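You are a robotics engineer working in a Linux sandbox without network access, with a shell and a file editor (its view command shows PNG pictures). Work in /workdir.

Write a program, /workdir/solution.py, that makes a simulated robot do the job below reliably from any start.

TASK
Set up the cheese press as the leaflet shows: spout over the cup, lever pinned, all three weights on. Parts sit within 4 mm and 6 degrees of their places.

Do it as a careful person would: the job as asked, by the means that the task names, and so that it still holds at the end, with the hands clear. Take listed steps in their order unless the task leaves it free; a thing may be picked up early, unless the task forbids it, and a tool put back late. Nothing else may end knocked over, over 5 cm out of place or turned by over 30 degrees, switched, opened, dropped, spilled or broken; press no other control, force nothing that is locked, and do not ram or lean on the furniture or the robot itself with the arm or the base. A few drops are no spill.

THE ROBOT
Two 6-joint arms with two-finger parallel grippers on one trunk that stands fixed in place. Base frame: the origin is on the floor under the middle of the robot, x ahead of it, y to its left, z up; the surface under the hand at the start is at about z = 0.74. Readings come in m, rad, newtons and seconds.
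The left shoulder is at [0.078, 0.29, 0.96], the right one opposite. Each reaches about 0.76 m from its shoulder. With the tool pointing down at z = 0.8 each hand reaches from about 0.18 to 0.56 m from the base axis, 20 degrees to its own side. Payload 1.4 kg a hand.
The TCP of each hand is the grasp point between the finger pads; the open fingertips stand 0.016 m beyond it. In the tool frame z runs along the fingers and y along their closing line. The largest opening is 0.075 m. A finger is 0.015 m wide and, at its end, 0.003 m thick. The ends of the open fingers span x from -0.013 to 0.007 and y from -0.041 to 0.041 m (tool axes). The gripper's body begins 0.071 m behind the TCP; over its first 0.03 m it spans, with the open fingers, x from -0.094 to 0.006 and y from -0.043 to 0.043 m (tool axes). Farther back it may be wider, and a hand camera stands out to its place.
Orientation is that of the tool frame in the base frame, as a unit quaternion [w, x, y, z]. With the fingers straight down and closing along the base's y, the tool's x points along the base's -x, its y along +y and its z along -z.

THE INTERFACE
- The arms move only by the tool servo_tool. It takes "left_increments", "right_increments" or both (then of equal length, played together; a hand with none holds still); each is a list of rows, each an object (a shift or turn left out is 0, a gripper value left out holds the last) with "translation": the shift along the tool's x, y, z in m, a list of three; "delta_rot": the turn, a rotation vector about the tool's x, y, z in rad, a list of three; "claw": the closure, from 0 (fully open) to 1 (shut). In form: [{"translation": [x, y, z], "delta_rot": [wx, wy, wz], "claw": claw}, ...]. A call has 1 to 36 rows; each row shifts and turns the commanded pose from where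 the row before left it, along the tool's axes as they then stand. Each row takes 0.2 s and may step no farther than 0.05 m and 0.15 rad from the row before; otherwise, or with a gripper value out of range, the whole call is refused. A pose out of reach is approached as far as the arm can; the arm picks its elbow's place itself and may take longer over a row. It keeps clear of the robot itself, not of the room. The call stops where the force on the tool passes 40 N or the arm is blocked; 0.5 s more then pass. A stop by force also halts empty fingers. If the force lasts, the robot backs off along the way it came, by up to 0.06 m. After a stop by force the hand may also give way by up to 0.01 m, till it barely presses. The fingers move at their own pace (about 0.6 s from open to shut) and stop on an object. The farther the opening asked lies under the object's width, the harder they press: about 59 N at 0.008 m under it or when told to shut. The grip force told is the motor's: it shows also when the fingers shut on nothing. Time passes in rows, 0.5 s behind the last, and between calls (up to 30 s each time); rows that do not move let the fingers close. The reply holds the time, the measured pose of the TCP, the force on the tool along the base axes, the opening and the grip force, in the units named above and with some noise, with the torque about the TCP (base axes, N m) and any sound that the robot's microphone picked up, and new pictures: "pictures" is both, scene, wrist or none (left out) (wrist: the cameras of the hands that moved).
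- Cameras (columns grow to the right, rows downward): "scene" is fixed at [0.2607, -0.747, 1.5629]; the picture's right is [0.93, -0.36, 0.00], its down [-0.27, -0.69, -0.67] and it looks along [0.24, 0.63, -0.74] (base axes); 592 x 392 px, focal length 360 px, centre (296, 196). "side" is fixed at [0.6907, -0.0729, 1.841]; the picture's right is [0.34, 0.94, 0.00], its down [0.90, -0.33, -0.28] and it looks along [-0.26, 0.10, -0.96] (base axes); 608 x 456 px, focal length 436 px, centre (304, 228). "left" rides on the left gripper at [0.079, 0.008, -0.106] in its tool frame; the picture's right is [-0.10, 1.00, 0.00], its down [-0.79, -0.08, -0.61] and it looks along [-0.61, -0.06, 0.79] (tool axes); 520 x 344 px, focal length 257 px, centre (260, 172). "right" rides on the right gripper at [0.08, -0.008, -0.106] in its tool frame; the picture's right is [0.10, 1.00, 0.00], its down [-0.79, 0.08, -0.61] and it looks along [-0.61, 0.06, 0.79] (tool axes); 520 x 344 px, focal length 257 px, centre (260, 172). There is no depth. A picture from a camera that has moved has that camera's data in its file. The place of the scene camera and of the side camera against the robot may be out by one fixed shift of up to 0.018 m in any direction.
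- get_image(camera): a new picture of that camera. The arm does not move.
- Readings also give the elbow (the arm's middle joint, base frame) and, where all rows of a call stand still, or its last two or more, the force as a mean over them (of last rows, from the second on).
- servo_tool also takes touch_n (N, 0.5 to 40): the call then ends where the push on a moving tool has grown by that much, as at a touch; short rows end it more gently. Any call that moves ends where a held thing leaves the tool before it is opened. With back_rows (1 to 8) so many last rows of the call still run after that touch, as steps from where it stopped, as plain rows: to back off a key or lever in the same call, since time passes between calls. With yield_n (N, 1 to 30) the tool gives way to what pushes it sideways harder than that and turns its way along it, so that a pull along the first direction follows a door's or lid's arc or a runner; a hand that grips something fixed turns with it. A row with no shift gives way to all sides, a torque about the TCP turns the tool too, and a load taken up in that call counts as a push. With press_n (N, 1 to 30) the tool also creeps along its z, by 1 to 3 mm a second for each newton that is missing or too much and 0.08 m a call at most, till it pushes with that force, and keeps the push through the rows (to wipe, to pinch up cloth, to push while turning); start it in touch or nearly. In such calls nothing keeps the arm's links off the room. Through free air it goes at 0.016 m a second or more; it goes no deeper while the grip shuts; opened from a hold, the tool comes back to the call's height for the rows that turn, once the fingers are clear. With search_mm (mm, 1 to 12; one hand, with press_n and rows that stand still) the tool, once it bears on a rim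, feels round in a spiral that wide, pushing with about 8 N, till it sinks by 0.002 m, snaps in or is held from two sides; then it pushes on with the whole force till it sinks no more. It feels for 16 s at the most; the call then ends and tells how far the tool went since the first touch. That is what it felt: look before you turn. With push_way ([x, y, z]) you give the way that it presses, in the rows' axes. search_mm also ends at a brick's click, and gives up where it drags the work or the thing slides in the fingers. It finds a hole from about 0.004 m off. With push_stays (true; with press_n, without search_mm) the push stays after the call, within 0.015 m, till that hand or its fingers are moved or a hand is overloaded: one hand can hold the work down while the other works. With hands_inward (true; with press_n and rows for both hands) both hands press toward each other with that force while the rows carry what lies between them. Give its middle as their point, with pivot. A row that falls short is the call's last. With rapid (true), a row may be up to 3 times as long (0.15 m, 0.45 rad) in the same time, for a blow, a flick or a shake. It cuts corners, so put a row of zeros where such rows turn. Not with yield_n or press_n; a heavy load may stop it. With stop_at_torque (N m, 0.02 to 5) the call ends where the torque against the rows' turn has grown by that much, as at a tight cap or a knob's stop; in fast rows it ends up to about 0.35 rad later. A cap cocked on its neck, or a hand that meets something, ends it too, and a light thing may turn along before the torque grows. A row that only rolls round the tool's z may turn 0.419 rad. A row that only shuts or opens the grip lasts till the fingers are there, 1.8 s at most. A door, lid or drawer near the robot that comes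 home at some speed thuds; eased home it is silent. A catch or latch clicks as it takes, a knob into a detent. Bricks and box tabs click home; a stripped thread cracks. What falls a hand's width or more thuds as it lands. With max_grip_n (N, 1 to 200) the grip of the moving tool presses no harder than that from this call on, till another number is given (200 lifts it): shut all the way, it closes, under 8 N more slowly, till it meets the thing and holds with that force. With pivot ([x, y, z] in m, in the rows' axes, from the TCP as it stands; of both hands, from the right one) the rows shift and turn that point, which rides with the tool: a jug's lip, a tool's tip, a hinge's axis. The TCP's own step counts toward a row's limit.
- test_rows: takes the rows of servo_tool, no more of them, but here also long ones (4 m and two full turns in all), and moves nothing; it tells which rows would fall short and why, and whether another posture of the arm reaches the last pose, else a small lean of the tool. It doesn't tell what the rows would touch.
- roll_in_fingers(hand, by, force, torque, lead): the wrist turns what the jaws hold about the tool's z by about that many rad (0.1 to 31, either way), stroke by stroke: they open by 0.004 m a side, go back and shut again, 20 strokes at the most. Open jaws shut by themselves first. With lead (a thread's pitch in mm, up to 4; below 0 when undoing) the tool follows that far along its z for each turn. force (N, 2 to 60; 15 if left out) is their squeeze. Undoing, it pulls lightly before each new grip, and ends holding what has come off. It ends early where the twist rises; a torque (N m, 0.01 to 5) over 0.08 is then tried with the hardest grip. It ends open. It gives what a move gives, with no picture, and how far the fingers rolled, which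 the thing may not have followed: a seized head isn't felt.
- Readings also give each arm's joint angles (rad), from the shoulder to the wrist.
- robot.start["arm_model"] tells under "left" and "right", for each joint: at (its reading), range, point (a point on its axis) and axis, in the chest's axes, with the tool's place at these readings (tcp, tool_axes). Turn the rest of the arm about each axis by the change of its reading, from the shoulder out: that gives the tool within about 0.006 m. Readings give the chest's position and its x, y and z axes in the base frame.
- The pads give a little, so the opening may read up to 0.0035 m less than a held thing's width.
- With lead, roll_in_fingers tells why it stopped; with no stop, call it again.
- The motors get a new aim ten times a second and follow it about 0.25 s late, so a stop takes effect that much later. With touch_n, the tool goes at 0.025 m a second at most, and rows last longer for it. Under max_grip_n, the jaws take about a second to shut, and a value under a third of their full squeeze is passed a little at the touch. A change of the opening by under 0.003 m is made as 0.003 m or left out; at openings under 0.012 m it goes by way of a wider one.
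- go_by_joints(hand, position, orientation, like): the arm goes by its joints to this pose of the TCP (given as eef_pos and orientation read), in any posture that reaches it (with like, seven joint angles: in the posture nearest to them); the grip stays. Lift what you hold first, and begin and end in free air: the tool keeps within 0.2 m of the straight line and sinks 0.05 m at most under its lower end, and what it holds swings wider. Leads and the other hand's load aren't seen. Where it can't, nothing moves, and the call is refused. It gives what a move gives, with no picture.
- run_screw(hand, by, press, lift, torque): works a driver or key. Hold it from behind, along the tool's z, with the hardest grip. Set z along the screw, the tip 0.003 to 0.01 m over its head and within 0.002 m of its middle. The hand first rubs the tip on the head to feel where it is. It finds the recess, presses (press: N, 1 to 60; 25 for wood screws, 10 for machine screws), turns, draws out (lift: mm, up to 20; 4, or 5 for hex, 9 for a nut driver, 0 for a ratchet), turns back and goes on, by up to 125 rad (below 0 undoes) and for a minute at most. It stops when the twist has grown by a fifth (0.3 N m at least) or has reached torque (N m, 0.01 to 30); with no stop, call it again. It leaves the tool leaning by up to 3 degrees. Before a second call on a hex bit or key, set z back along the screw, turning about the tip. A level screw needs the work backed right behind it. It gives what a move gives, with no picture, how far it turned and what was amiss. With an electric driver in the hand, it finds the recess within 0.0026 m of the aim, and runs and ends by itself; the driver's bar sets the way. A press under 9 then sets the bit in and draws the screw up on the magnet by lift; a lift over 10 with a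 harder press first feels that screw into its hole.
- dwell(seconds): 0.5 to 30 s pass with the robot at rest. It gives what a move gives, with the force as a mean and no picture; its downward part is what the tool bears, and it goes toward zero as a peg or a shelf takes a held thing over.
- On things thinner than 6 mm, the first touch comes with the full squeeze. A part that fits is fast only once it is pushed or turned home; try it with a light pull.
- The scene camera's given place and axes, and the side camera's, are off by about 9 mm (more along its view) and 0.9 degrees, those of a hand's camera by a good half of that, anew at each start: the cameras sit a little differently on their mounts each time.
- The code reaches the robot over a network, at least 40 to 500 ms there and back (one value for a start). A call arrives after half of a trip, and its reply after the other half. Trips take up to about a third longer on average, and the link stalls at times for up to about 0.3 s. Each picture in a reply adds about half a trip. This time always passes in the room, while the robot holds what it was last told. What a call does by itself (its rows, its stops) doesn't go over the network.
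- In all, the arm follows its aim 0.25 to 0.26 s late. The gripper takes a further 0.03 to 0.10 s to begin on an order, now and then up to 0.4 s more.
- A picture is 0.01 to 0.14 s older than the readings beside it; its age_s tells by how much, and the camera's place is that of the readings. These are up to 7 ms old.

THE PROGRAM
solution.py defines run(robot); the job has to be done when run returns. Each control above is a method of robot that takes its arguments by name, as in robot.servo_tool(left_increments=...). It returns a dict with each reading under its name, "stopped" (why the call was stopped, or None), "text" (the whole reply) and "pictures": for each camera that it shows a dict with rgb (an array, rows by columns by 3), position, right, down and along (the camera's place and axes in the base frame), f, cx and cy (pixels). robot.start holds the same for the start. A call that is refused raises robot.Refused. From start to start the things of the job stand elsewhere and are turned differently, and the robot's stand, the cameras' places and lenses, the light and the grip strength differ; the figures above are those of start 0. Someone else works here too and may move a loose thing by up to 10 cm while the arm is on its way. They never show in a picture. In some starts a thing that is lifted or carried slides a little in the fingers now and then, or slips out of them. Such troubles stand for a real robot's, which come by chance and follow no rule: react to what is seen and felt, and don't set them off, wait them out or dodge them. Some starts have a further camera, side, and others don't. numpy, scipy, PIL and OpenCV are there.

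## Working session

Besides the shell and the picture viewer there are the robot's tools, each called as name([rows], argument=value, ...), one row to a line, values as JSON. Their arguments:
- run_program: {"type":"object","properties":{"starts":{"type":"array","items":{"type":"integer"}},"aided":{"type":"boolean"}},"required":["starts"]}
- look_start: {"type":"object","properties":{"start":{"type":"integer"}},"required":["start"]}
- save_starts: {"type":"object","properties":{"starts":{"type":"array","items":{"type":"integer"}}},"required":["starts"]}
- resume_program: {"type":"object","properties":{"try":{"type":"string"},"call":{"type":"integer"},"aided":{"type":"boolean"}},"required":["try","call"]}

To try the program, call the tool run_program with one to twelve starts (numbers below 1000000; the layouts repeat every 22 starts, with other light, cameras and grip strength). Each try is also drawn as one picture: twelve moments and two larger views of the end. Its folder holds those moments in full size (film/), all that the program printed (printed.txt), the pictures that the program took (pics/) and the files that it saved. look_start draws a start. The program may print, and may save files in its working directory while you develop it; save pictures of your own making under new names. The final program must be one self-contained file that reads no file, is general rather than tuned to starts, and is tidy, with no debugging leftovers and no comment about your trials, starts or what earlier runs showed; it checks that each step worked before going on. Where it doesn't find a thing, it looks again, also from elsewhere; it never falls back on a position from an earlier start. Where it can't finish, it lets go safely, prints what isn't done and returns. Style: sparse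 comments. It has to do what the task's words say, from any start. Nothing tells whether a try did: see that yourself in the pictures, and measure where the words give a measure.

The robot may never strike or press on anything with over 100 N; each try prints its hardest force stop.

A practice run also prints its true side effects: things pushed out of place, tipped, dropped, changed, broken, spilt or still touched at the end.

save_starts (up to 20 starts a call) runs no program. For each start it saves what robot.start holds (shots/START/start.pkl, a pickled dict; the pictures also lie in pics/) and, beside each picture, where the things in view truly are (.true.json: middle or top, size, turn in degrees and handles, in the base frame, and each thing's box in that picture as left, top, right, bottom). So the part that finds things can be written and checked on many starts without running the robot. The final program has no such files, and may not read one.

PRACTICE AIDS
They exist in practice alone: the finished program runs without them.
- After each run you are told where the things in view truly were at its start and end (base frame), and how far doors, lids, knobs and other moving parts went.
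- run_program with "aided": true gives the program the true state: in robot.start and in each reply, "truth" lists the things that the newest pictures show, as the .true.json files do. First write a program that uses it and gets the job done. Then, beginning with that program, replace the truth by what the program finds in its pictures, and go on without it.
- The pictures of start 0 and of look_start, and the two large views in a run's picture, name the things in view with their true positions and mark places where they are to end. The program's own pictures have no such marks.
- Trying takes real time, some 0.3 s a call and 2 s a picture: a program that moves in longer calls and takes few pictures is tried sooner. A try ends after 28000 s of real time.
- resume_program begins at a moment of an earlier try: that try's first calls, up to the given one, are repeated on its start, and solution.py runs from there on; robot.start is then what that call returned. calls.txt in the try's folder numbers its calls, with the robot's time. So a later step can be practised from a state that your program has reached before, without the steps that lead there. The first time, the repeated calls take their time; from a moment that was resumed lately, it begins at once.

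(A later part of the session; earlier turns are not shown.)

```bash
cd /workdir; cat src/f_search.py src/g_room.py
```

```text
# ----------------------------------------------------------- finding things

LIKENESS = np.array([
    # green pale red brass black white blue dark hidden
    [1, 0, 0, 0, 0, 0, 0, 0, 0],
    [-2.5, 1, -0.1, 0.3, -0.4, 0.2, -0.4, 0.2, 0],
    [-2.5, 0, 1, 0, -0.3, -0.4, -0.4, 0.8, 0],
    [-1.2, 0.1, 0, 1.3, -0.3, -0.2, -0.4, 0.2, 0],
    [-2.5, -0.3, -0.4, -0.4, 1, 0, 0, -0.1, 0],
    [-2.5, 0.5, -0.4, -0.2, 0.1, 1, -0.4, -0.2, 0],
    [-2.0, 0.6, -0.4, -0.4, 0.3, 0.7, 1.8, -0.1, 0],
    [-2.5, -0.1, 0.7, -0.1, 0.2, -0.4, -0.4, 1, 0],
    [1, 1, 1, 1, 1, 1, 1, 1, 0],
    [-0.8, 0.2, -0.4, -0.2, 0.5, 1.4, -0.4, -0.2, 0]], np.float32)
LOOKALIKES = {'lever': [shift(z=10) @ rot(2, a) @ rot(0, b) @ shift(z=-10) for a, b in grid((0, math.pi), (0, HALF))],
              'post': [shift(z=z) @ rot(0, a) @ rot(2, b) for z, a in ((0, 0), (182, math.pi)) for b in (0, HALF)],
              'plunger': [EYE, rot(2, HALF)], 'rack': [EYE, rot(2, math.pi)]}


class Top:
    """The outline of as much of the table as has been seen."""

    def __init__(self, views, earlier=None):
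        P = [earlier.corners] if earlier else [[(0.35, 0), (0.4, 0), (0.35, 0.05)]]
        for view in views:
            ground = view.ground(4 * np.argwhere(view.green()[::4, ::4]))
            P.append(ground[norm(ground - view.pose[:2, 3], axis=1) < 0.9])
        P = np.concatenate(P)
        outline = cv2.convexHull(P[P[:, 0] > 0.12].astype(np.float32))
        hull = ConvexHull(cv2.approxPolyDP(outline, 0.003, True)[:, 0])
        self.corners, self.sides = hull.points[hull.vertices], hull.equations

    def beyond(self, P):
        return (P[..., :2] @ self.sides[:, :2].T + self.sides[:, 2]).max(-1)


@functools.lru_cache(None)
def resting_poses(shape):
    """The ways in which a shape can lie on a flat top."""
    if shape is SHAPES['pin']:
        return shape.upright @ rot(1, np.arange(6) * 60 * DEG)
    points = shape.edges[:, 0]
    hull, poses = ConvexHull(points), []
    for corners, (*normal, offset) in zip(points[hull.simplices], hull.equations):
        shares = np.linalg.lstsq((corners - shape.centre).T, normal, rcond=None)[0]
        if shares.min() > -1e-6 and all(T[2, :3] @ normal > -0.99 for T in poses):
            poses.append(pose(-offset * UP, Rotation.align_vectors([-UP], [normal])[0].as_matrix()))
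    return np.array(poses)


class Clues:
    """The colours in some pictures that neither the robot nor the known things account for."""

    def __init__(self, views, thing):
        self.views, self.shape, self.random = views, thing.shape, thing.world.random
        self.tints, self.rays, self.top = sorted(set(thing.shape.tints)), [], Top(views, thing.world.top)
        self.leaflet = thing.world.things['leaflet']
        main = np.bincount(thing.shape.tints).argmax()
        self.maps = [self.paint(view, thing, main) for view in views]
        self.rays = np.concatenate(self.rays)

    def paint(self, view, thing, main):
        labels = view.labels()[::2, ::2].copy()
        pixels = np.argwhere(np.isin(labels, (PALE, RED, DARK, BLACK)))
        labels[tuple(pixels[self.top.beyond(view.ground(2 * pixels)) > -0.004].T)] = HIDDEN
        for shape, T, _ in view.screens(thing):
            for solid in shape.solids:
                C = apply(inv(view.pose) @ T, solid.rows[:, 0])
                uv = view.pixels(C[C[:, 2] > 0.02]) / 2
                if len(uv) > 2:
                    cover = cv2.fillConvexPoly(np.zeros_like(labels), cv2.convexHull(uv.round().astype(np.int32)), 1)
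                    alike = (LIKENESS[solid.tint] > 0.1) | (shape in (FINGER, SHELF))
                    labels[(cv2.dilate(cover, None) > 0) & alike[labels]] = HIDDEN
        C = apply(inv(view.pose), view.beads)
        for (u, v), r in zip(view.pixels(C[C[:, 2] > 0.05]) / 2, (view.f * RADII / C[:, 2])[C[:, 2] > 0.05]):
            cv2.circle(labels, (int(u), int(v)), int(0.6 * r), HIDDEN, -1)
        D = view.rays(2 * np.argwhere(LIKENESS[main][labels] > 0.75))
        self.rays.append(np.stack(np.broadcast_arrays(view.pose[:3, 3], D), 1)[D[:, 2] < -0.1])
        maps = cv2.GaussianBlur(LIKENESS[[GREEN, HIDDEN] + self.tints].T[labels], (0, 0), 0.7)
        return np.pad(maps, ((1, 1), (1, 1), (0, 0)))

    def hints(self, cells):
        """How much of the thing's colour is seen at each place, from 0 to 1."""
        eye, D = np.moveaxis(self.rays[::1 + len(self.rays) // 3000], 1, 0)
        spots = eye + D * (TABLE + 0.015 - eye[:, 2:]) / D[:, 2:]
        counts = np.sqrt((cdist(cells, spots) < 0.03).sum(1))
        return counts / (counts.max() + 1)

    def merit(self, T, n=40, m=40, skin=None):
        """How well the colours fit each of the poses, at n points inside and m around."""
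        P = apply(T, np.r_[self.shape.skin[:n] if skin is None else skin, self.shape.halo[:m]]).astype(np.float32)
        layer = 2 + np.searchsorted(self.tints, self.shape.tints[:n])
        total, seen, free = 0, 1.0, P[:, n:, 2] < TABLE
        for view, maps in zip(self.views, self.maps):
            C = apply(inv(view.pose).astype(np.float32), P)
            u, v = np.moveaxis(np.clip(view.pixels(C) / 2 + 1.5, 0, view.size // 2 + 1).astype(int), -1, 0)
            total = total + maps[v[:, :n], u[:, :n], layer].mean(1)
            seen = seen + maps[v[:, :n], u[:, :n], 1].mean(1)
            free = np.maximum(free, maps[v[:, n:], u[:, n:], 0])
        sunk = (P[:, :n, 2] < TABLE - 2 * MM).mean(1) + 0.3 * (self.top.beyond(P[:, :8]) > 0.02).mean(1)
        return total / seen * (1 + 1 / len(self.views)) + 0.6 * free.mean(1) - 3 * sunk

    def varied(self, T, merit, toll):
        """Orders poses by merit, less a toll for each better one at the same place."""
        cell = np.round(apply(T, self.shape.middle[None])[:, 0, :2] / 0.05) @ [100, 1]
        order = np.lexsort((-merit, cell))
        rank = np.arange(len(T)) - np.searchsorted(cell[order], cell[order])
        return order[np.argsort(toll * rank - merit[order])]

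    def guesses(self, attitudes, free, near):
        """Poses with the given attitudes, or with any, that fit the colours."""
        n, random = 50000, self.random
        if not len(self.rays):
            return []
        T = rot(2, random.uniform(0, 2 * math.pi, n)) @ attitudes[random.integers(len(attitudes), size=n)]
        if free:
            T = nudge(np.c_[np.zeros((n, 3)), random.normal(0, 1, (n, 3)) * 0.7 * random.random((n, 1)) ** 2]) @ T
            T[:, 2, 3] += 0.06 * random.random(n) ** 1.5 - apply(T, self.shape.skin[:20])[..., 2].min(1)
        T[:, 2, 3] += TABLE
        point = apply(T, self.shape.skin[random.integers(len(self.shape.skin), size=n), None])[:, 0]
        eye, D = np.moveaxis(self.rays[random.integers(len(self.rays), size=n)], 1, 0)
        T[:, :3, 3] += eye + D * ((point[:, 2] - eye[:, 2]) / D[:, 2])[:, None] - point
        middle = apply(T, self.shape.middle[None])[:, 0]
        possible = (self.top.beyond(middle) < 0) & (near is None or norm(middle - near, axis=1) < 0.25)
        if self.leaflet.known:
            x, y, _ = apply(inv(self.leaflet.pose), middle).T
            possible &= (y < 0) | (np.abs(x) > 0.21)
        T = T[possible]
        T = T[self.varied(T, random.random(len(T)), 0.005)[:16000 if self.shape.radius > 0.06 or free else 4000]]
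        if not len(T):
            return []
        T = T[self.varied(T, self.merit(T, 7, 1), 0.01)[:1500]]
        merit = self.merit(T, 25, 15)
        axes = np.array([1, 1, free] + [1.2 / self.shape.radius * a for a in (free, free, 1)])
        wide = max(10, self.shape.radius / MM / 5)
        for size in np.geomspace(wide, 1.3, 7 + 4 * free):
            keep = 60 if size > 9 else 30 if size > 4 else 12
            T = T[self.varied(T, merit, 0.06)[:keep]]
            twists = random.standard_normal((500 // keep, len(T), 6)) * axes * size * MM
            twists[0] = 0
            about = pose(apply(T, self.shape.middle[None])[:, 0])
            T = about @ nudge(twists.reshape(-1, 6)).reshape(-1, len(T), 4, 4) @ inv(about) @ T
            merit = self.merit(T.reshape(-1, 4, 4)).reshape(T.shape[:2])
            T, merit = T[merit.argmax(0), np.arange(T.shape[1])], merit.max(0)
        if self.shape is SHAPES['pan']:
            turned = T[:, None] @ rot(2, np.arange(0, 360, 6) * DEG)
            spout = grid((-6, 0, 6), (-70, -80, -88, -96), (7,)) * MM
            T = turned[np.arange(len(T)), self.merit(turned.reshape(-1, 4, 4), 12, 1, spout).reshape(len(T), -1).argmax(1)]
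            merit = self.merit(T)
        best = []
        for i in np.argsort(-merit):
            marks = apply(T[i], self.shape.skin[:30])
            if all(np.abs(self.shape.distance(apply(inv(B), marks))).max() > 6 * MM for B in best):
                best.append(T[i])
        return best[:3]


def fit(views, thing, T, cov, most=200):
    """Lays a thing's edges onto those in several pictures; gives the pose and the share of edges found."""
    for doubt in (cov, cov / 4):
        sights = [v.sight(thing.shape, T, v.screens(thing), most) for v in views]
        sights = [s for s in sorted(sights, key=lambda s: -s.weight.sum())[:4] if s.weight.sum() > 25]
        if not sights:
            return T, 0.0
        views, doubt = [s.eye for s in sights], about_middle(thing.shape, T, doubt)
        z = align(sights, doubt, anneal(sights, doubt, thing.world.random, 1500))[0]
        T = T @ nudge(z)
    slip = about_middle(thing.shape, T, spread(1.3, 0.4))
    shares = [align([s], slip, z, z)[3] for s in sights]
    return T, np.average(shares, weights=[s.weight.sum() ** 0.5 for s in sights])


def find(views, thing, near=None, roughly=False):
    """Looks for a thing in pictures, anywhere on the table; tells whether it was found."""
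    shape, clues, found = thing.shape, Clues(views, thing), []
    lying = shape.radius < 0.15 or thing.kind == 'lever'
    rests = resting_poses(shape)
    stages = [(shape.upright[None], 0), (rests, 0), (rests, 1), (rests, 1)]
    for stage, (attitudes, free) in enumerate(stages if lying else stages[:1]):
        turn = min(10, 0.35 / shape.radius)
        cov = spread((4, 4, 4 if free else 0.7), (turn if free else 0.3,) * 2 + (turn,))
        for T in clues.guesses(attitudes, free, near):
            T, share = fit(views, thing, T, spread(14, 4) if roughly else cov)
            toppled = T[2, 2] < 0.5 and thing.kind in ('cup', 'pan', 'mold', 'follower')
            found.append((share + 0.5 * clues.merit(T[None], 150, 150)[0] - 0.04 * min(stage, 2) - 0.1 * toppled, share, T, cov))
        if found and max(f[0] for f in found) > 1.0:
            break
    merit, share, T, cov = max(found, key=lambda f: f[0], default=(0, 0, EYE, 0))
    thing.debug = [(round(float(f[0]), 2), round(float(f[1]), 2)) for f in found]
    if merit < 0.88 or share < 0.4:
        return False
    if thing.kind in LOOKALIKES:
        T = max((fit(views, thing, T @ S, cov / 9, 900) for S in LOOKALIKES[thing.kind]), key=lambda f: f[1])[0]
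    if thing.kind in ('bar', 'lever', 'weight') and T[2, 2] < -0.2:
        T = T @ pose(shape.middle) @ rot(0, math.pi) @ pose(-shape.middle)
    if roughly:
        camera = views[0].arm.camera
        thing.reset(inv(camera.pose) @ T, about_middle(shape, T, spread(3, 0.7)), camera)
        thing.attach(None)
    else:
        thing.reset(T, about_middle(shape, T, spread(2, min(3, 0.12 / shape.radius))))
    thing.known, thing.fitted, thing.share = True, False, share
    lay_down(thing, 12 if roughly else 1)
    return True


def lay_down(thing, leeway=1):
    """Takes in that a thing rests on the table, where it nearly seems to."""
    T, centre = thing.pose, thing.shape.centre
    rests = resting_poses(thing.shape)
    rest = rests[np.argmax(rests[:, 2, :3] @ T[2, :3])]
    at = apply(T, centre)
    sink = at[2] - TABLE - apply(rest, centre)[2]
    lean = np.cross(T[:3, :3] @ rest[2, :3], UP)
    if abs(sink) < 3 * MM * leeway and norm(lean) < min(0.06, 3 * MM / thing.shape.radius) * leeway:
        T = pose(at - sink * UP) @ nudge(np.r_[0, 0, 0, lean]) @ pose(-at) @ T
        A = adjoint(inv(thing.pose) @ pose(at))
        thing.world.assume(thing, None, T, A @ spread((500, 500, 0.3), (0.1, 0.1, 90)) @ A.T)


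# -------------------------------------------------- keeping clear of things

FAR, WALL, CRUISE = 0.035, 0.65, TABLE + 0.215
PACE = np.array([1.3, 1.2, 1.0, 0.7, 0.7, 0.5])


def gaps_to(shape, T, P, radii):
    """The least room between a shape at the pose T and each row of spheres."""
    off = P - apply(T, shape.middle)
    gaps = np.sqrt(np.einsum('...i,...i', off, off)) - shape.radius - radii
    near = gaps < FAR
    if near.any():
        Q, radii = apply(inv(T), P[near]), np.broadcast_to(radii, near.shape)[near]
        boxed = np.maximum.reduce(list((np.abs(Q - shape.middle) + shape.low - shape.middle).T))
        closer = boxed - radii < FAR
        boxed[closer] = shape.distance(Q[closer])
        gaps[near] = boxed - radii
    return gaps.min(-1)


def gaps_between(P, radii, others, other_radii):
    """The least room between each row of spheres and one set of other spheres."""
    gaps = np.full(P.shape[:-1], FAR)
    radii = np.broadcast_to(radii, gaps.shape)
    low, high = others.min(0) - 0.13, others.max(0) + 0.13
    near = np.flatnonzero(((P > low) & (P < high)).all(-1))
    for part in np.array_split(near, 1 + len(near) // 10000):
        apart = cdist(P.reshape(-1, 3)[part], others) - other_radii
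        gaps.flat[part] = apart.min(1) - radii.flat[part]
    return gaps.min(-1)


class Room:
    """What one arm has to keep clear of; beside is a posture in which to imagine the other arm."""

    def __init__(self, arm, without=(), beside=None):
        world, other, self.arm = arm.world, arm.world.other(arm), arm
        skipped = [*without, arm.held, None if beside is None else other.held]
        self.shapes = [(t.shape, t.pose) for t in world.known() if t not in skipped] + [(SHELF, EYE)]
        self.beads = body_beads(other.links if beside is None else other.frames(beside), other.width)

    def gaps(self, P, radii):
        above = (P[..., 2] - radii).min(-1) - TABLE
        gaps = [np.minimum(3 * above + MM, above + 8 * MM), WALL - (np.abs(P[..., 1]) + radii).max(-1)]
        gaps += [gaps_to(shape, T, P, radii) for shape, T in self.shapes]
        return np.minimum.reduce(gaps + [gaps_between(P, radii, self.beads, RADII) - 6 * MM])

    def clearance(self, Q, width=None, loaded=False):
        """The least room at each posture; none where the posture can't be had."""
        gaps, valid = np.full(Q.shape[:-1], -1.0), slack(Q) > 0
        width = np.broadcast_to(self.arm.width if width is None else width, valid.shape).ravel()
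        held, index = self.arm.held, np.flatnonzero(valid)
        for part in np.array_split(index, 1 + len(index) // 600) if len(index) else ():
            frames = self.arm.frames(Q.reshape(-1, 6)[part])
            P = body_beads(frames, width[part])
            room = [self.gaps(P, RADII)]
            if loaded and held:
                T = frames[6] @ held.local
                room += [self.gaps(apply(T, held.shape.probes), MM),
                         gaps_to(held.shape, EYE, apply(inv(T), P[:, :LINKS]), RADII[:LINKS])]
            gaps.flat[part] = np.minimum.reduce(room)
        return gaps


def lowest(arm, Q):
    """The height of the lowest point of the hand and of what it holds."""
    T = arm.frames(Q)[6]
    z = (hand_beads(T, arm.width)[..., 2] - HAND[:, 3]).min(-1)
    return np.minimum(z, apply(T @ arm.held.local, arm.held.shape.probes)[..., 2].min(-1)) if arm.held else z


def route(arm, goal, width, margin=0.016):
    """Postures to pass on a free way to the goal, above the things on the table; None if there is no way."""
    room, random, ends = Room(arm), arm.world.random, np.array([arm.q, goal])
    tools, given = arm.frames(ends)[6], room.clearance(ends, width, True)

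    def free(Q):
        away = norm((Q[:, None] - ends) * PACE, axis=2)
        need = np.minimum((given - 1.5 * MM + 0.06 * away).min(1), margin)
        return room.clearance(Q, width, True) > need

    def clear(a, b):
        return free(np.linspace(a, b, 3 + int(norm((b - a) * PACE) / 0.03))).all()

    def rise(q, tool):
        stairs = [q]
        while lowest(arm, stairs[-1]) < CRUISE and len(stairs) < 9:
            tool = shift(z=40) @ tool
            higher = arm.solve(tool)
            if slack(higher) < 0.08:
                higher = stairs[-1] - [0, 0.08, 0, 0, 0, 0]
                tool = arm.frames(higher)[6]
            if not clear(stairs[-1], higher):
                break
            stairs.append(higher)
        return stairs

    if norm(tools[0, :3, 3] - tools[1, :3, 3]) < 0.08 and turn_of(inv(tools[0]) @ tools[1]) < 0.7 and clear(*ends):
        return [goal]
    up, down = rise(arm.q, tools[0]), rise(goal, tools[1])
    if clear(up[-1], down[-1]):
        return up[1:] + down[::-1]
    stairs = np.array(up + down[::-1])
    blend = random.uniform(-0.2, 1.2, (900, 1))
    nodes = up[-1] + blend * (down[-1] - up[-1]) + random.normal(0, 0.55, (900, 6)) * random.random((900, 1)) ** 0.7
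    nodes = nodes[slack(nodes) > 0.1][:400]
    nodes = np.r_[stairs, nodes[free(nodes)][:220]]
    low = np.clip((CRUISE - lowest(arm, nodes)) / 0.06, 0, 3)
    cost, checked = (cdist(nodes * PACE, nodes * PACE) + 0.15) * (1 + low + low[:, None]), set()
    for _ in range(400):
        before = dijkstra(cost, indices=0, return_predecessors=True)[1]
        way = [len(stairs) - 1]
        while way[-1] > 0:
            way.append(before[way[-1]])
        if way[-1] < 0:
            break
        for a, b in zip(way, way[1:]):
            if (a, b) not in checked and not clear(nodes[a], nodes[b]):
                cost[a, b] = cost[b, a] = np.inf
                break
            checked.add((a, b))
        else:
            return list(nodes[way[-2::-1]])
    return route(arm, goal, width, margin / 2) if margin > 0.01 else None
```

```bash
cd /workdir; cat src/h_plan.py
```

```text
# ------------------------------------------------------------ planning grips

X, Y, Z = np.eye(3)
STANDOFF = 0.055
DEEP, MIDDLE, TIP = (-2, 0, 0), (-1, 0, 6), (1.5, 0, 9.5)

# point between the pads, closing line, width, spots on the pad that may meet the point, cost
PINCHES = {
    'cup': [((0, 0, 23), X, 52.7, [DEEP, MIDDLE], 0)],
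    'pan': [((*(59.15 * way[:2]), 12.5), way, 3.5, [(-4, 0, 8), TIP], 0) for way in rot(2, np.arange(24) * 15 * DEG)[:, :3, 0]],
    'mold': [((42.8, 0, z), X, 5, [(-4, 0, 8), TIP], cost) for z, cost in ((47, 0), (50, 0.2))],
    'follower': [((0, 0, 23), X, 31.8, [MIDDLE, TIP], 0)],
    'post': [((0, 0, z), way, width, [DEEP], cost) for z, cost in ((55, 0.2), (78, 0), (100, 0.1))
             for way, width in ((X, 34), (Y, 46))] + [
        ((0, 0, z), way, width, [DEEP], cost) for z, cost in ((134, 0.6), (165, 1.5)) for way, width in ((X, 22), (Y, 34))],
    'bar': [((x, 0, 11), Y, 52, [MIDDLE, TIP], x / 90) for x in (0, 25, 55)]
    + [((45, y, 9), Z, 18, [MIDDLE], 0) for y in (-13, 13)] + [((110, 0, 11), X, 16.2, [TIP], 2)],
    'plunger': [((0, 0, z), way, width, [DEEP], cost) for z, cost in ((56, 0), (62, 0.1), (68, 0.4))
                for way, width in ((X, 22), (Y, 34))]
    + [((0, 0, 25), way, 20, [DEEP, MIDDLE], 1) for way in (X, Y)],
    'lever': [((x, 0, z), Y, 14, spots, abs(x) / 90 + cost) for x in (-90, -45, 0, 45, 90)
              for z, spots, cost in ((11, [MIDDLE, TIP], 0), (15, [TIP], 0.8))]
    + [((x, 0, 10), Z, 20, [MIDDLE, TIP], abs(x) / 200) for x in (-101, -11, 85)],
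    'pin': [((0, -23, 0), X, 20, [MIDDLE, TIP], 0), ((0, -23, 1.5), X, 20, [TIP], 0.2), ((0, 12, 0), X, 7.8, [TIP], 2.5)],
    'spindle': [((0, 0, z), X, 8.6, [DEEP, MIDDLE, TIP], cost) for z, cost in ((38, 0.1), (50, 0), (68, 0.5))],
    'weight': [((0, 0, z), X, 52, [MIDDLE, TIP], cost) for z, cost in ((8, 0), (10.5, 0.2))]
    + [((17, 0, 7.5), Z, 15, [MIDDLE], 1)],
}
Grips = namedtuple('Grips', 'poses widths costs')
SKEWABLE = {'post': 2, 'plunger': 2, 'lever': 0}  # the axis about which closing fingers may turn it square
Berth = namedtuple('Berth', 'cost grip width opening way held')
Move = namedtuple('Move', 'cost arm first kind at berth second', defaults=(None,))


def some(rows, index):
    return type(rows)(*(column[index] for column in rows))


@functools.lru_cache(None)
def grips_for(thing):
    """Poses of the tool, in a thing's frame, in which the fingers fit round it."""
    rows = []
    for point, way, width, spots, cost in PINCHES[thing.kind]:
        across = unit(np.cross(way, Z)) if abs(way[2]) < 0.5 else X
        at = pose(np.array(point) * MM, np.c_[across, way, np.cross(across, way)])
        for (rank, spot), flip, angle in itertools.product(enumerate(spots), (0, math.pi), np.arange(24) * 15 * DEG):
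            rows.append((at @ rot(1, angle) @ rot(2, flip) @ inv(shift(*spot)), width * MM, cost + 0.15 * rank))
    grips = Grips(*map(np.array, zip(*rows)))
    shut, parted = (gaps_to(thing.shape, EYE, hand_beads(grips.poses, grips.widths + more), HAND[:, 3])
                    for more in (0, 14 * MM))
    grips = some(grips._replace(costs=grips.costs + np.maximum(-shut / MM - 0.5, 0) * 0.3), (shut > -2.5 * MM) & (parted > MM))
    twins = cdist((thing.turns[len(thing.turns) // 2] @ grips.poses).reshape(-1, 16), grips.poses.reshape(-1, 16))
    return some(grips, ~np.tril(twins < 1e-6, -1).any(1))


def strain(Q):
    room = slack(Q)
    return np.where(room > 0.05, 2 * np.maximum(1 - room / 0.35, 0) ** 2 + 0.03 * ((Q[..., 4] - HALF) ** 2 + Q[..., 5] ** 2), np.inf)


def crowding(gaps, least=2.5 * MM):
    cost = 2 * np.maximum(1 - gaps / (13 * MM), 0) ** 2 + 2 * np.maximum(least - gaps, 0) / MM
    return np.where(gaps > least - 3 * MM, cost, np.inf)


def berths(arm, thing, T, grips, carry, askew=False, room=None):
    """For each grip, the best way to take or leave a thing at the pose T, from which it moves by carry."""
    room, count = room or Room(arm, [thing], arm.world.other(arm).home), len(grips.costs)
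    angles = np.array((0, -14, 14, -27, 27) if askew and thing.kind in SKEWABLE else (0,)) * DEG
    centre = pose(thing.shape.middle)
    skews = centre @ rot(SKEWABLE.get(thing.kind, 2), np.repeat(angles, len(thing.turns))) @ inv(centre)
    held = np.tile(thing.turns, (len(angles), 1, 1))[:, None] @ grips.poses
    G, extra = skews[:, None] @ held, 9 * np.repeat(angles, len(thing.turns)) ** 2 + 0.5 * (turn_of(skews) > 0.1)
    Q = arm.solve(pose(np.outer((0, 0.3, 0.65, 1), carry))[:, None, None] @ T @ G)
    cost = strain(Q).max(0) + extra[:, None]
    ok = np.isfinite(cost)
    cost[ok] += crowding(room.clearance(Q[0][ok], np.broadcast_to(grips.widths, ok.shape)[ok] + 12 * MM))
    turn = np.argsort(cost, axis=0)[:3 if count > 5 else 8]
    turn, index = (a[np.isfinite(cost[turn, np.arange(count)])] for a in np.broadcast_arrays(turn, np.arange(count)))
    best = Berth(np.full(count, np.inf), grips.poses.copy(), grips.widths, np.zeros(count), np.zeros((count, 3)),
                 grips.poses.copy())
    if not len(index):
        return best
    G, held, Q, widths = G[turn, index], held[turn, index], Q[:, turn, index], grips.widths[index]
    cost = strain(Q).max(0) + extra[turn] + 0.5 * crowding(room.clearance(Q, widths).min(0))
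    for way, more in itertools.product((-G[:, :3, 2], np.tile(T[2, :3], (len(G), 1))), (32 * MM, 15 * MM)):
        path, opening = pose(np.multiply.outer((0, 0.22, 0.5, 1), way) * STANDOFF) @ G, np.minimum(widths + more, WIDEST)
        own = gaps_to(thing.shape, EYE, hand_beads(path, opening), HAND[:, 3]).min(0)
        Q = arm.solve(T @ path)
        Q[:, (own < -2 * MM) | np.isinf(cost)] = np.nan
        total = (cost + 0.4 * crowding(own, MM) + crowding(room.clearance(Q, opening).min(0))
                 + 0.5 * strain(Q).max(0) + 0.2 * (more < 0.02))
        for i in np.flatnonzero(np.isfinite(total)):
            if total[i] < best.cost[index[i]]:
                for column, values in zip(best, (total, G, widths, opening, way, held)):
                    column[index[i]] = values[i]
    return best


def cheapest(grips, costs, most):
    """The best grips, each with its whole cost, and their numbers."""
    index = np.argsort(grips.costs + costs)[:most]
    index = index[np.isfinite(costs[index])]
    return some(grips._replace(costs=grips.costs + costs), index), index


def relays(thing, givers, takers):
    """Ways to put a thing down on the table, so that it can be taken again in a better grip."""
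    rests, world = resting_poses(thing.shape), thing.world
    rest = rests[np.argmax(np.abs(rests[:, 2, 2]) < 0.9 if thing.kind == 'spindle' else rests[:, 2, 2])]
    turns = thing.turns
    x, y, yaw = grid(np.arange(0.26, 0.56, 0.04), np.arange(-0.44, 0.45, 0.04),
                     np.arange(0, 360, 20 if len(turns) < 24 or thing.kind == 'spindle' else 360) * DEG).T
    spots = pose(np.c_[x, y, 0 * x + TABLE]) @ rot(2, yaw) @ rest
    spots[:, :2, 3] -= apply(spots, thing.shape.centre[None])[:, 0, :2] - np.c_[x, y]
    P = apply(spots, thing.shape.skin[:40])
    gaps = np.minimum.reduce([gaps_to(t.shape, t.pose, P, 0) for t in world.known() if t is not thing])
    across, behind = apply(inv(world.base.pose), spots[:, :3, 3]).T[:2]
    index = np.flatnonzero((gaps > 0.02) & (world.top.beyond(P).max(1) < -0.02) & ((behind < -0.1) | (np.abs(across - 0.05) > 0.26)))
    index = world.random.permutation(index)[:500]
    spots, total, sides = spots[index], 0.5 * np.maximum(1 - gaps[index] / FAR, 0), []
    parties = [(givers, shift(z=3)), (takers, EYE)][:1 + bool(takers)]
    for options, up in parties:
        sides.append([])
        for arm, grips in options.items():
            above = (hand_beads(up @ rest @ turns[:, None] @ grips.poses, grips.widths)[..., 2] - HAND[:, 3]).min(-1) > 0
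            index = np.flatnonzero(above.any(0))[:10]
            if len(index):
                turn, k = np.nonzero(above[:, index])
                cost = strain(arm.solve(spots[:, None] @ turns[turn] @ grips.poses[index[k]])) + grips.costs[index[k]]
                sides[-1].append((arm, index, cost.min(1)))
        total = total + np.min([cost for _, _, cost in sides[-1]] + [np.full(len(spots), np.inf)], axis=0)
    for _ in range(7):
        if not np.isfinite(total).any():
            return
        i, found = total.argmin(), []
        total += 1.0 * (norm(spots[:, :3, 3] - spots[i, :3, 3], axis=1) < 0.07)
        for (options, up), side in zip(parties, sides):
            arm, index, _ = min(side, key=lambda option: option[2][i])
            grips = some(options[arm], index)
            fits = berths(arm, thing, up @ spots[i], grips, 0.04 * UP)
            k = np.argmin(grips.costs + fits.cost)
            found.append((grips.costs[k] + fits.cost[k], arm, index[k], some(fits, k)))
        yield Move(sum(option[0] for option in found), found[0][1], found[0][2], 'relay', spots[i], found[0][3])


def handovers(thing, giver, gives, takes):
    """Ways to pass a thing to the other hand; the berths are those of the giver and of the taker."""
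    world, turns = thing.world, thing.turns[::1 + len(thing.turns) // 12]
    taker, random, few = world.other(giver), world.random, np.r_[0:2 * len(FINGER_BEADS):2, -len(HAND_BEADS):0]
    G = (turns[:, None] @ takes.poses).reshape(-1, 4, 4)
    widths, costs = np.tile(takes.widths, len(turns)), np.tile(takes.costs, len(turns))
    opening, steps = np.minimum(widths + 30 * MM, WIDEST), pose(np.outer((0, -0.5, -1), Z) * STANDOFF)[:, None]
    given = np.minimum(gives.widths + 24 * MM, WIDEST)
    path = hand_beads(G @ steps, opening)
    costs = costs + crowding(gaps_to(thing.shape, EYE, path, HAND[:, 3]).min(0), MM) / 3
    pairs = np.array([crowding(gaps_between(path[:, :, few], HAND[few, 3], hand_beads(T @ steps[:, 0], width)[:, few].reshape(-1, 3),
                                            np.tile(HAND[few, 3], 3)).min(0) / 1.7 - 6 * MM) + cost + costs
                      for T, width, cost in zip(gives.poses, given, gives.costs)])
    i, j = np.unravel_index(np.argsort(pairs, axis=None)[:60], pairs.shape)
    n = 2500
    tools = pose(random.uniform((0.3, -0.15, 0.9), (0.55, 0.15, 1.12), (n, 3))) @ heading(
        *random.uniform((-40, 10, -115), (90, 105, 115), (n, 3)).T * np.c_[[taker.side, 1, 1]])
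    tools = tools[slack(taker.solve(tools)) > 0.25][:900]
    at = tools[:, None] @ inv(G[j])
    total = pairs[i, j] + strain(taker.solve(tools))[:, None] + strain(giver.solve(at @ gives.poses[i]))
    total += (1 - at[..., 2, 2]) * (3 if thing.kind == 'mold' else 0.15)
    rooms = [Room(arm, [thing], world.other(arm).home) for arm in (giver, taker)]
    for a, b in zip(*np.unravel_index(np.argsort(total + 0.3 * random.random(total.shape), axis=None)[:60], total.shape)):
        T, first, second = at[a, b], gives.poses[i[b]], G[j[b]]
        Q = [arm.solve(T @ grip @ steps[:, 0]) for arm, grip in ((giver, first), (taker, second))]
        if np.isinf(total[a, b] + strain(np.array(Q)).max()):
            continue
        P = body_beads(giver.frames(Q[0]), given[i[b]]), body_beads(taker.frames(Q[1]), opening[j[b]])
        gaps = [room.clearance(q, WIDEST).min() for room, q in zip(rooms, Q)]
        gaps += [rooms[0].gaps(apply(T, thing.shape.probes), 0)]
        gaps += [gaps_to(thing.shape, T, p[:, :LINKS], RADII[:LINKS]).min() for p in P]
        gaps += [gaps_between(p[:, :LINKS], RADII[:LINKS], o[0], RADII).min() for p, o in (P, P[::-1])]
        yield Move(total[a, b] + crowding(min(gaps) / 2.7, 6 * MM), giver, i[b], 'handover', T,
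                   Berth(0, first, gives.widths[i[b]], given[i[b]], -first[:3, 2], first),
                   Berth(0, second, widths[j[b]], opening[j[b]], -second[:3, 2], second))


def pickups(arm, thing, lift, shunned=(), room=None):
    """The grips in which an arm has a thing or can take it, and their berths."""
    if thing.holder:
        own = Grips(inv(thing.local)[None], np.array([arm.width]), np.zeros(1))
        return own, Berth(np.zeros(1), own.poses, own.widths, own.widths, Z[None], own.poses)
    first = berths(arm, thing, thing.pose, grips_for(thing), lift, True, room)
    for T in shunned:
        first.cost[turn_of(inv(T) @ thing.pose @ first.grip) < 0.3] += 1.5
    return grips_for(thing), first


def plan(thing, goal, carry, lift, fitters, shunned=()):
    """The best next move toward the goal; its field 'first' is the berth at which to take the thing.

    Without fitters, the thing is only to be laid aside."""
    holder, moves, givers, firsts = thing.holder, [], {}, {}
    finals = {arm: berths(arm, thing, goal, grips_for(thing), carry) for arm in fitters}
    for arm in [holder] if holder else thing.world.arms:
        own, first = pickups(arm, thing, lift, shunned)
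        givers[arm], numbers = cheapest(own, first.cost, 24)
        firsts[arm] = some(first, numbers)
        if arm in fitters:
            final = berths(arm, thing, goal, own, carry) if holder else finals[arm]
            cost = own.costs + first.cost + final.cost
            k = cost.argmin()
            moves.append(Move(cost[k], arm, some(first, k), 'fit', goal, some(final, k)))
    if all(move.cost > (6 if holder else 3.5) for move in moves):
        takers = {arm: cheapest(grips_for(thing), finals[arm].cost, 30)[0] for arm in fitters}
        more = [move._replace(cost=move.cost + 2) for move in relays(thing, givers, takers)]
        for arm in givers:
            takes = takers.get(thing.world.other(arm))
            if takes and len(takes.costs) and len(givers[arm].costs):
                more += [move._replace(cost=move.cost + 3.5) for move in handovers(thing, arm, givers[arm], takes)]
        moves += [move._replace(first=some(firsts[move.arm], move.first)) for move in more]
    moves = [move for move in moves if np.isfinite(move.cost)]
    if moves:
        return min(moves, key=lambda move: move.cost)
    if holder and fitters:
        return plan(thing, goal, carry, lift, ())
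    raise Trouble('no way to grip it')
```

```bash
cd /workdir; cat src/i_pilot.py
```

```text
# ------------------------------------------------------- moving and looking

MOST_LEAD = np.r_[[0.016] * 3, [0.06] * 3]


def apart(A, B):
    """Shift and turn from A to B, along the room's axes."""
    return np.r_[B[:3, 3] - A[:3, 3], twist_of(B @ inv(A))[3:]]


def led(T, lead):
    return pose(T[..., :3, 3] + lead[..., :3], nudge(lead)[..., :3, :3] @ T[..., :3, :3])


def within_limits(arm, poses):
    Q = joints_for(arm.side, np.array(poses))
    if np.isnan(Q).any():
        raise Trouble('out of reach')
    return chain(arm.side, np.clip(Q, LOW + 0.01, HIGH - 0.01))[6]


def viewpoints(arm, points, near, far, n=5000):
    """Postures in which the camera has one of the points in the free part of its picture."""
    random = arm.world.random
    H = heading(*random.uniform((-120, 0, -110), (120, 105, 110), (n, 3)).T)
    spots = unit(np.c_[random.uniform((-0.5, -0.45), (0.5, -0.12), (n, 2)), np.ones(n)]) * random.uniform(near, far, (n, 1))
    spots = (H[:, :3, :3] @ apply(arm.camera.local, spots)[..., None])[..., 0]
    Q = arm.solve(pose(random.choice(points, n) - spots) @ H)
    return Q[(slack(Q) > 0.2) & (np.abs(Q[:, 4] - HALF) < 1.0)]


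class Pilot:
    def __init__(self, robot):
        self.robot, self.world = robot, World(robot.start)
        self.views = []

    def servo(self, paths, opening=None, **options):
        """Plays the commanded poses of one arm or both, and comes to rest."""
        paths, rows = {arm: np.concatenate([[arm.command], within_limits(arm, poses)]) for arm, poses in paths.items()}, {}
        for arm, poses in paths.items():
            rows[arm] = [{'translation': t[:3].tolist(), 'delta_rot': t[3:].tolist()}
                         for t in twist_of(inv(poses[:-1]) @ poses[1:])] + [{}]
            if opening is not None:
                rows[arm][0]['claw'] = float(np.clip(1 - opening / WIDEST, 0, 1))
        for part in np.array_split(np.arange(len(poses)), 1 + (len(poses) - 1) // 36):
            try:
                reply = self.robot.servo_tool(**{arm.name + '_increments': [rows[arm][i] for i in part] for arm in rows}, **options)
            except self.robot.Refused as refusal:
                raise Trouble(refusal)
            fault = reply['stopped'] or any('reach' in key for key in reply) and 'out of reach'
            for arm in self.world.arms:
                arm.width = reply[arm.name + '_width']
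            for arm, poses in paths.items():
                arm.read(reply, joints_for(arm.side, poses[part]))
                arm.command = poses[min(part[-1] + 1, len(poses) - 1)]
                if fault:
                    arm.command, arm.lead = arm.reading, np.zeros(6)
            if fault:
                raise Trouble(fault)

    def grip(self, arm, opening, **options):
        self.servo({arm: [arm.command]}, opening, **options)

    def travel(self, arm, goal, opening=None, make_way=True):
        """Goes by a free way to a posture."""
        width, other = arm.width if opening is None else opening, self.world.other(arm)
        if slack(goal) <= 0:
            raise Trouble('out of reach')
        stops = route(arm, goal, width)
        if stops is None and make_way and not other.held and not other.parked:
            self.travel(other, other.home, WIDEST, False)
            stops = route(arm, goal, width)
        if stops is None:
            raise Trouble('no free way')
        Q = np.concatenate([np.linspace(a, b, 30, endpoint=False) for a, b in zip([arm.q] + stops, stops)] + [[goal]])
        T = chain(arm.side, Q)[6]
        tips = apply(T @ arm.held.local, arm.held.shape.skin[:4]) if arm.held else T[:, None, :3, 3]
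        effort = np.maximum.reduce([norm(np.diff(T[:, :3, 3], axis=0), axis=1) / 0.032,
                                    norm(np.diff(tips, axis=0), axis=2).max(1) / 0.04,
                                    turn_of(inv(T[:-1]) @ T[1:]) / 0.12, np.abs(np.diff(Q, axis=0)).max(1) / 0.12])
        done = np.r_[0, np.cumsum(effort)]
        effort = effort * (1 + np.exp(-done[:-1]) + 1.5 * np.exp(done[1:] - done[-1])) * (1.25 if arm.held else 1)
        done = np.r_[0, np.cumsum(effort + 1e-9)]
        times = np.linspace(0, done[-1], 2 + int(done[-1]))[1:]
        Q = np.stack([np.interp(times, done, column) for column in Q.T], 1)
        fading = np.outer(np.exp(-times / 4), apart(arm.aim(arm.q), arm.command))
        self.servo({arm: led(arm.aim(Q), fading)}, opening)
        lag = apart(arm.aim(arm.q), arm.command)
        arm.lead = 0.7 * lag
        if (np.abs(lag) > 0.8 * MOST_LEAD).any():
            arm.command, arm.lead = arm.aim(arm.q), np.zeros(6)

    def park(self, arm):
        if not arm.held and not arm.parked:
            self.travel(arm, arm.home, WIDEST)

    def shove(self, moves, step=0.004):
        """Moves tools straight through true poses, at each of which they push with a force at a point of theirs."""
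        paths = {arm: [arm.command] for arm in moves[0]}
        for move in moves:
            aims = {}
            for arm, (T, *push) in move.items():
                q = arm.solve(T)
                if slack(q) < -0.04:
                    raise Trouble('out of reach')
                aims[arm] = led(arm.aim(q, *push), arm.lead)
            change = norm(np.reshape([apart(paths[arm][-1], aims[arm]) for arm in aims], (-1, 2, 3)), axis=2)
            for arm, aim in aims.items():
                paths[arm] += list(between(paths[arm][-1], aim, 1 + int((change / (step, 0.06)).max())))
        self.servo({arm: poses[1:] for arm, poses in paths.items()})

    def glide(self, arm, T, learn=0.7, step=0.014):
        """Moves the tool straight toward a true pose, and learns by how much the command has to lead."""
        self.shove([{arm: (T,)}], step)
        arm.lead = np.clip(arm.lead + learn * (apart(arm.aim(arm.q), arm.command) - arm.lead), -MOST_LEAD, MOST_LEAD)

    def bring(self, arm, T, within, marks=np.zeros((1, 3)), most=4, weights=np.ones((3, 3)) * np.eye(3)):
        """Glides until the marks, given in the tool's frame, are near enough to where the pose T has them."""
        for _ in range(most):
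            miss = norm((apply(arm.tool, marks) - apply(T, marks)) @ weights, axis=1).max()
            if miss < within and turn_of(inv(T) @ arm.tool) < 1.2 * DEG:
                return
            self.glide(arm, T)
        if norm(arm.tool[:3, 3] - T[:3, 3]) > 0.012:
            raise Trouble('the hand is held up')

    def snap(self, arm):
        view = View(self.world, arm, self.robot.get_image(camera=arm.name)['pictures'][arm.name])
        self.views = self.views[-11:] + [view]
        return view

    def follow(self, view, thing, closely):
        """Tracks a thing in a picture, allowing for some slip if it isn't just where it was."""
        if thing.holder:
            thing.loosen(spread((0.3, 0.05, 0.3), (0.1, 0.4, 0.1)), thing.holder.tool)
            slip = finger_slip(thing)
        else:
            slip = about_middle(thing.shape, thing.pose, spread((7, 7, 1.5), (1, 1, min(12, 0.6 / thing.shape.radius))))
        return track(view, thing, slip, 0.78 if closely else 0.35)

    def look(self, arm, *wanted):
        """Takes a picture and brings the known things up to date; gives those that were seen."""
        view, seen = self.snap(arm), []
        eye = view.pose[:3, 3]
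        things = sorted(self.world.known(), key=lambda t: norm(t.middle - eye) / t.shape.radius ** 0.5)
        for thing in things:
            if thing in wanted or len(seen) < 6 and norm(thing.middle - eye) < 0.55:
                state = self.follow(view, thing, thing in wanted)
                seen += [thing] * bool(state)
                if state is False and not thing.holder and not thing.fitted:
                    self.mislay(thing)
        view.pose = arm.camera.pose
        return seen

    def mislay(self, thing):
        thing.known = False

    def view_from(self, arm, Q, rate, keep_off=None, most=70):
        """Goes to the free posture among Q that has the best rating; tells whether there was one."""
        Q = Q[:600]
        Q = Q[Room(arm).clearance(Q, WIDEST) > 0.024]
        if keep_off is not None and len(Q):
            Q = Q[gaps_between(body_beads(arm.frames(Q), WIDEST), RADII, *keep_off) > 0.03]
        Q = Q[:most]
        rates = np.array([rate(Eye(self.world, arm, T, WIDEST), q) for T, q in zip(arm.frames(Q)[6], Q)])
        rates = rates * np.exp(-0.08 * norm((Q - arm.q) * PACE, axis=1))
        for i in np.argsort(-rates)[:3]:
            if rates[i] > 0 and route(arm, Q[i], WIDEST):
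                self.travel(arm, Q[i], WIDEST)
                return True
        return False

    def overhead(self, arm, points, near, far):
        """Viewpoints at which the hand stays above anything that may stand on the table."""
        Q = viewpoints(arm, points, near, far, 9000)
        T = arm.frames(Q)[6]
        return Q[(lowest(arm, Q) > CRUISE + 0.01) & (T[:, 0, 3] < 0.62) & (T[:, 2, 2] < -0.6)]

    def calibrate(self, arm):
        """Learns the arm's errors from the base of the press, seen in unlike postures."""
        base, used = self.world.base, []

        def rate(eye, q):
            novelty = min(norm((q - p) * (0.7, 1, 1, 1, 1.3, 1)) for p in used)
            return min(eye.sight(base.shape, base.pose, eye.screens(base), 60).weight.sum(), 700) * min(novelty, 1.3)

        for x, y, yaw, pitch in ((0.4, 0.08, 25, 16), (0.46, -0.02, 15, 25), (0.44, 0.16, 60, 22), (0.33, -0.03, 5, 12)) * 2:
            if not base.known or not used:
                self.travel(arm, joints_for(arm.side, pose((x, -arm.side * y, 1.03)) @ heading(arm.side * yaw, pitch)), WIDEST)
            elif not self.view_from(arm, self.overhead(arm, [base.middle - 0.05 * UP], 0.28, 0.42), rate):
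                continue
            view = self.snap(arm)
            if not (base.known and track(view, base) and base.share > 0.5):
                base.known = False
                if not (find([view], base, roughly=True) and track(view, base)):
                    continue
                used = used[:2]
            used.append(arm.q)
            if len(used) == 5:
                break
        if len(used) < 3:
            raise Trouble('the base of the press was not found')

    def scan(self, arm, cells, wanted):
        """Takes the picture that shows most of the places which are still wanted."""
        def shown(eye):
            index = eye.shows(cells, eye.screens())
            return index, np.minimum(0.38 / norm(cells[index] - eye.pose[:3, 3], axis=1), 1.1) ** 3

        def rate(eye, _):
            index, sharpness = shown(eye)
            return np.minimum(wanted[index], 1) @ sharpness

        points = cells[(wanted > 0.5 * wanted.max()) & (arm.side * cells[:, 1] < 0.15)]
        if not len(points) or not self.view_from(arm, self.overhead(arm, points, 0.28, 0.45), rate):
            return False
        self.look(arm)
        index, sharpness = shown(self.views[-1])
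        wanted[index] *= np.exp(-0.9 * sharpness)
        return True

    def survey(self):
        world = self.world
        cells = grid(np.arange(0.19, 0.82, 0.04), np.arange(-0.56, 0.57, 0.04), [TABLE + 0.012])
        wanted, views = np.ones(len(cells)), []
        for arm in world.arms:
            find_mount(View(world, arm, self.robot.start['pictures'][arm.name]))
        self.park(world.left)
        for arm in world.arms[::-1]:
            self.calibrate(arm)
            views.append(self.views[-1])
            for _ in range(5):
                if not world.base.known:
                    self.calibrate(arm)
                views += self.views[-1:] * self.scan(arm, cells, wanted)
            self.park(arm)
        world.top = Top(views)
        things = [world.things[name] for name in SEARCH_ORDER]
        for thing in things * 2:
            if not thing.known:
                find(views, thing)
        for thing in things:
            if not thing.known:
                with suppress(Trouble):
                    self.seek(thing, earlier=views)

    def seek(self, thing, near=None, earlier=()):
        """Looks for a thing, first near where it was and then everywhere, until it is found."""
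        world, views = self.world, [*earlier, *self.views[-1:]]
        cells = grid(np.arange(0.17, 0.86, 0.035), np.arange(-0.6, 0.61, 0.035), [TABLE + 0.012])
        cells = cells[world.top.beyond(cells) < 0]
        wanted = 0.1 + (0 * cells[:, 0] if near is None else np.exp(-(norm(cells[:, :2] - near[:2], axis=1) / 0.13) ** 2))
        if near is None and earlier:
            wanted += Clues(views, thing).hints(cells)
        for count in range(10):
            free = [arm for arm in world.arms if not arm.held]
            arm = max(free, key=lambda arm: wanted ** 2 @ np.exp(-3 * arm.side * cells[:, 1]))
            self.park(world.other(arm))
            if self.scan(arm, cells, wanted):
                views = views[-5:] + self.views[-1:]
                for other in world.things.values():
                    if not other.known and (other is thing or count == 1):
                        find(views, other, near if count < 3 and other is thing else None)
            if thing.known:
                return
        raise Trouble('it is not to be found')


SEARCH_ORDER = ['leaflet', 'bar', 'mold', 'pan', 'follower', 'lever', 'rack', 'post', 'cup', 'weight 1', 'weight 2',
                'weight 3', 'plunger', 'pin', 'spindle']
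```

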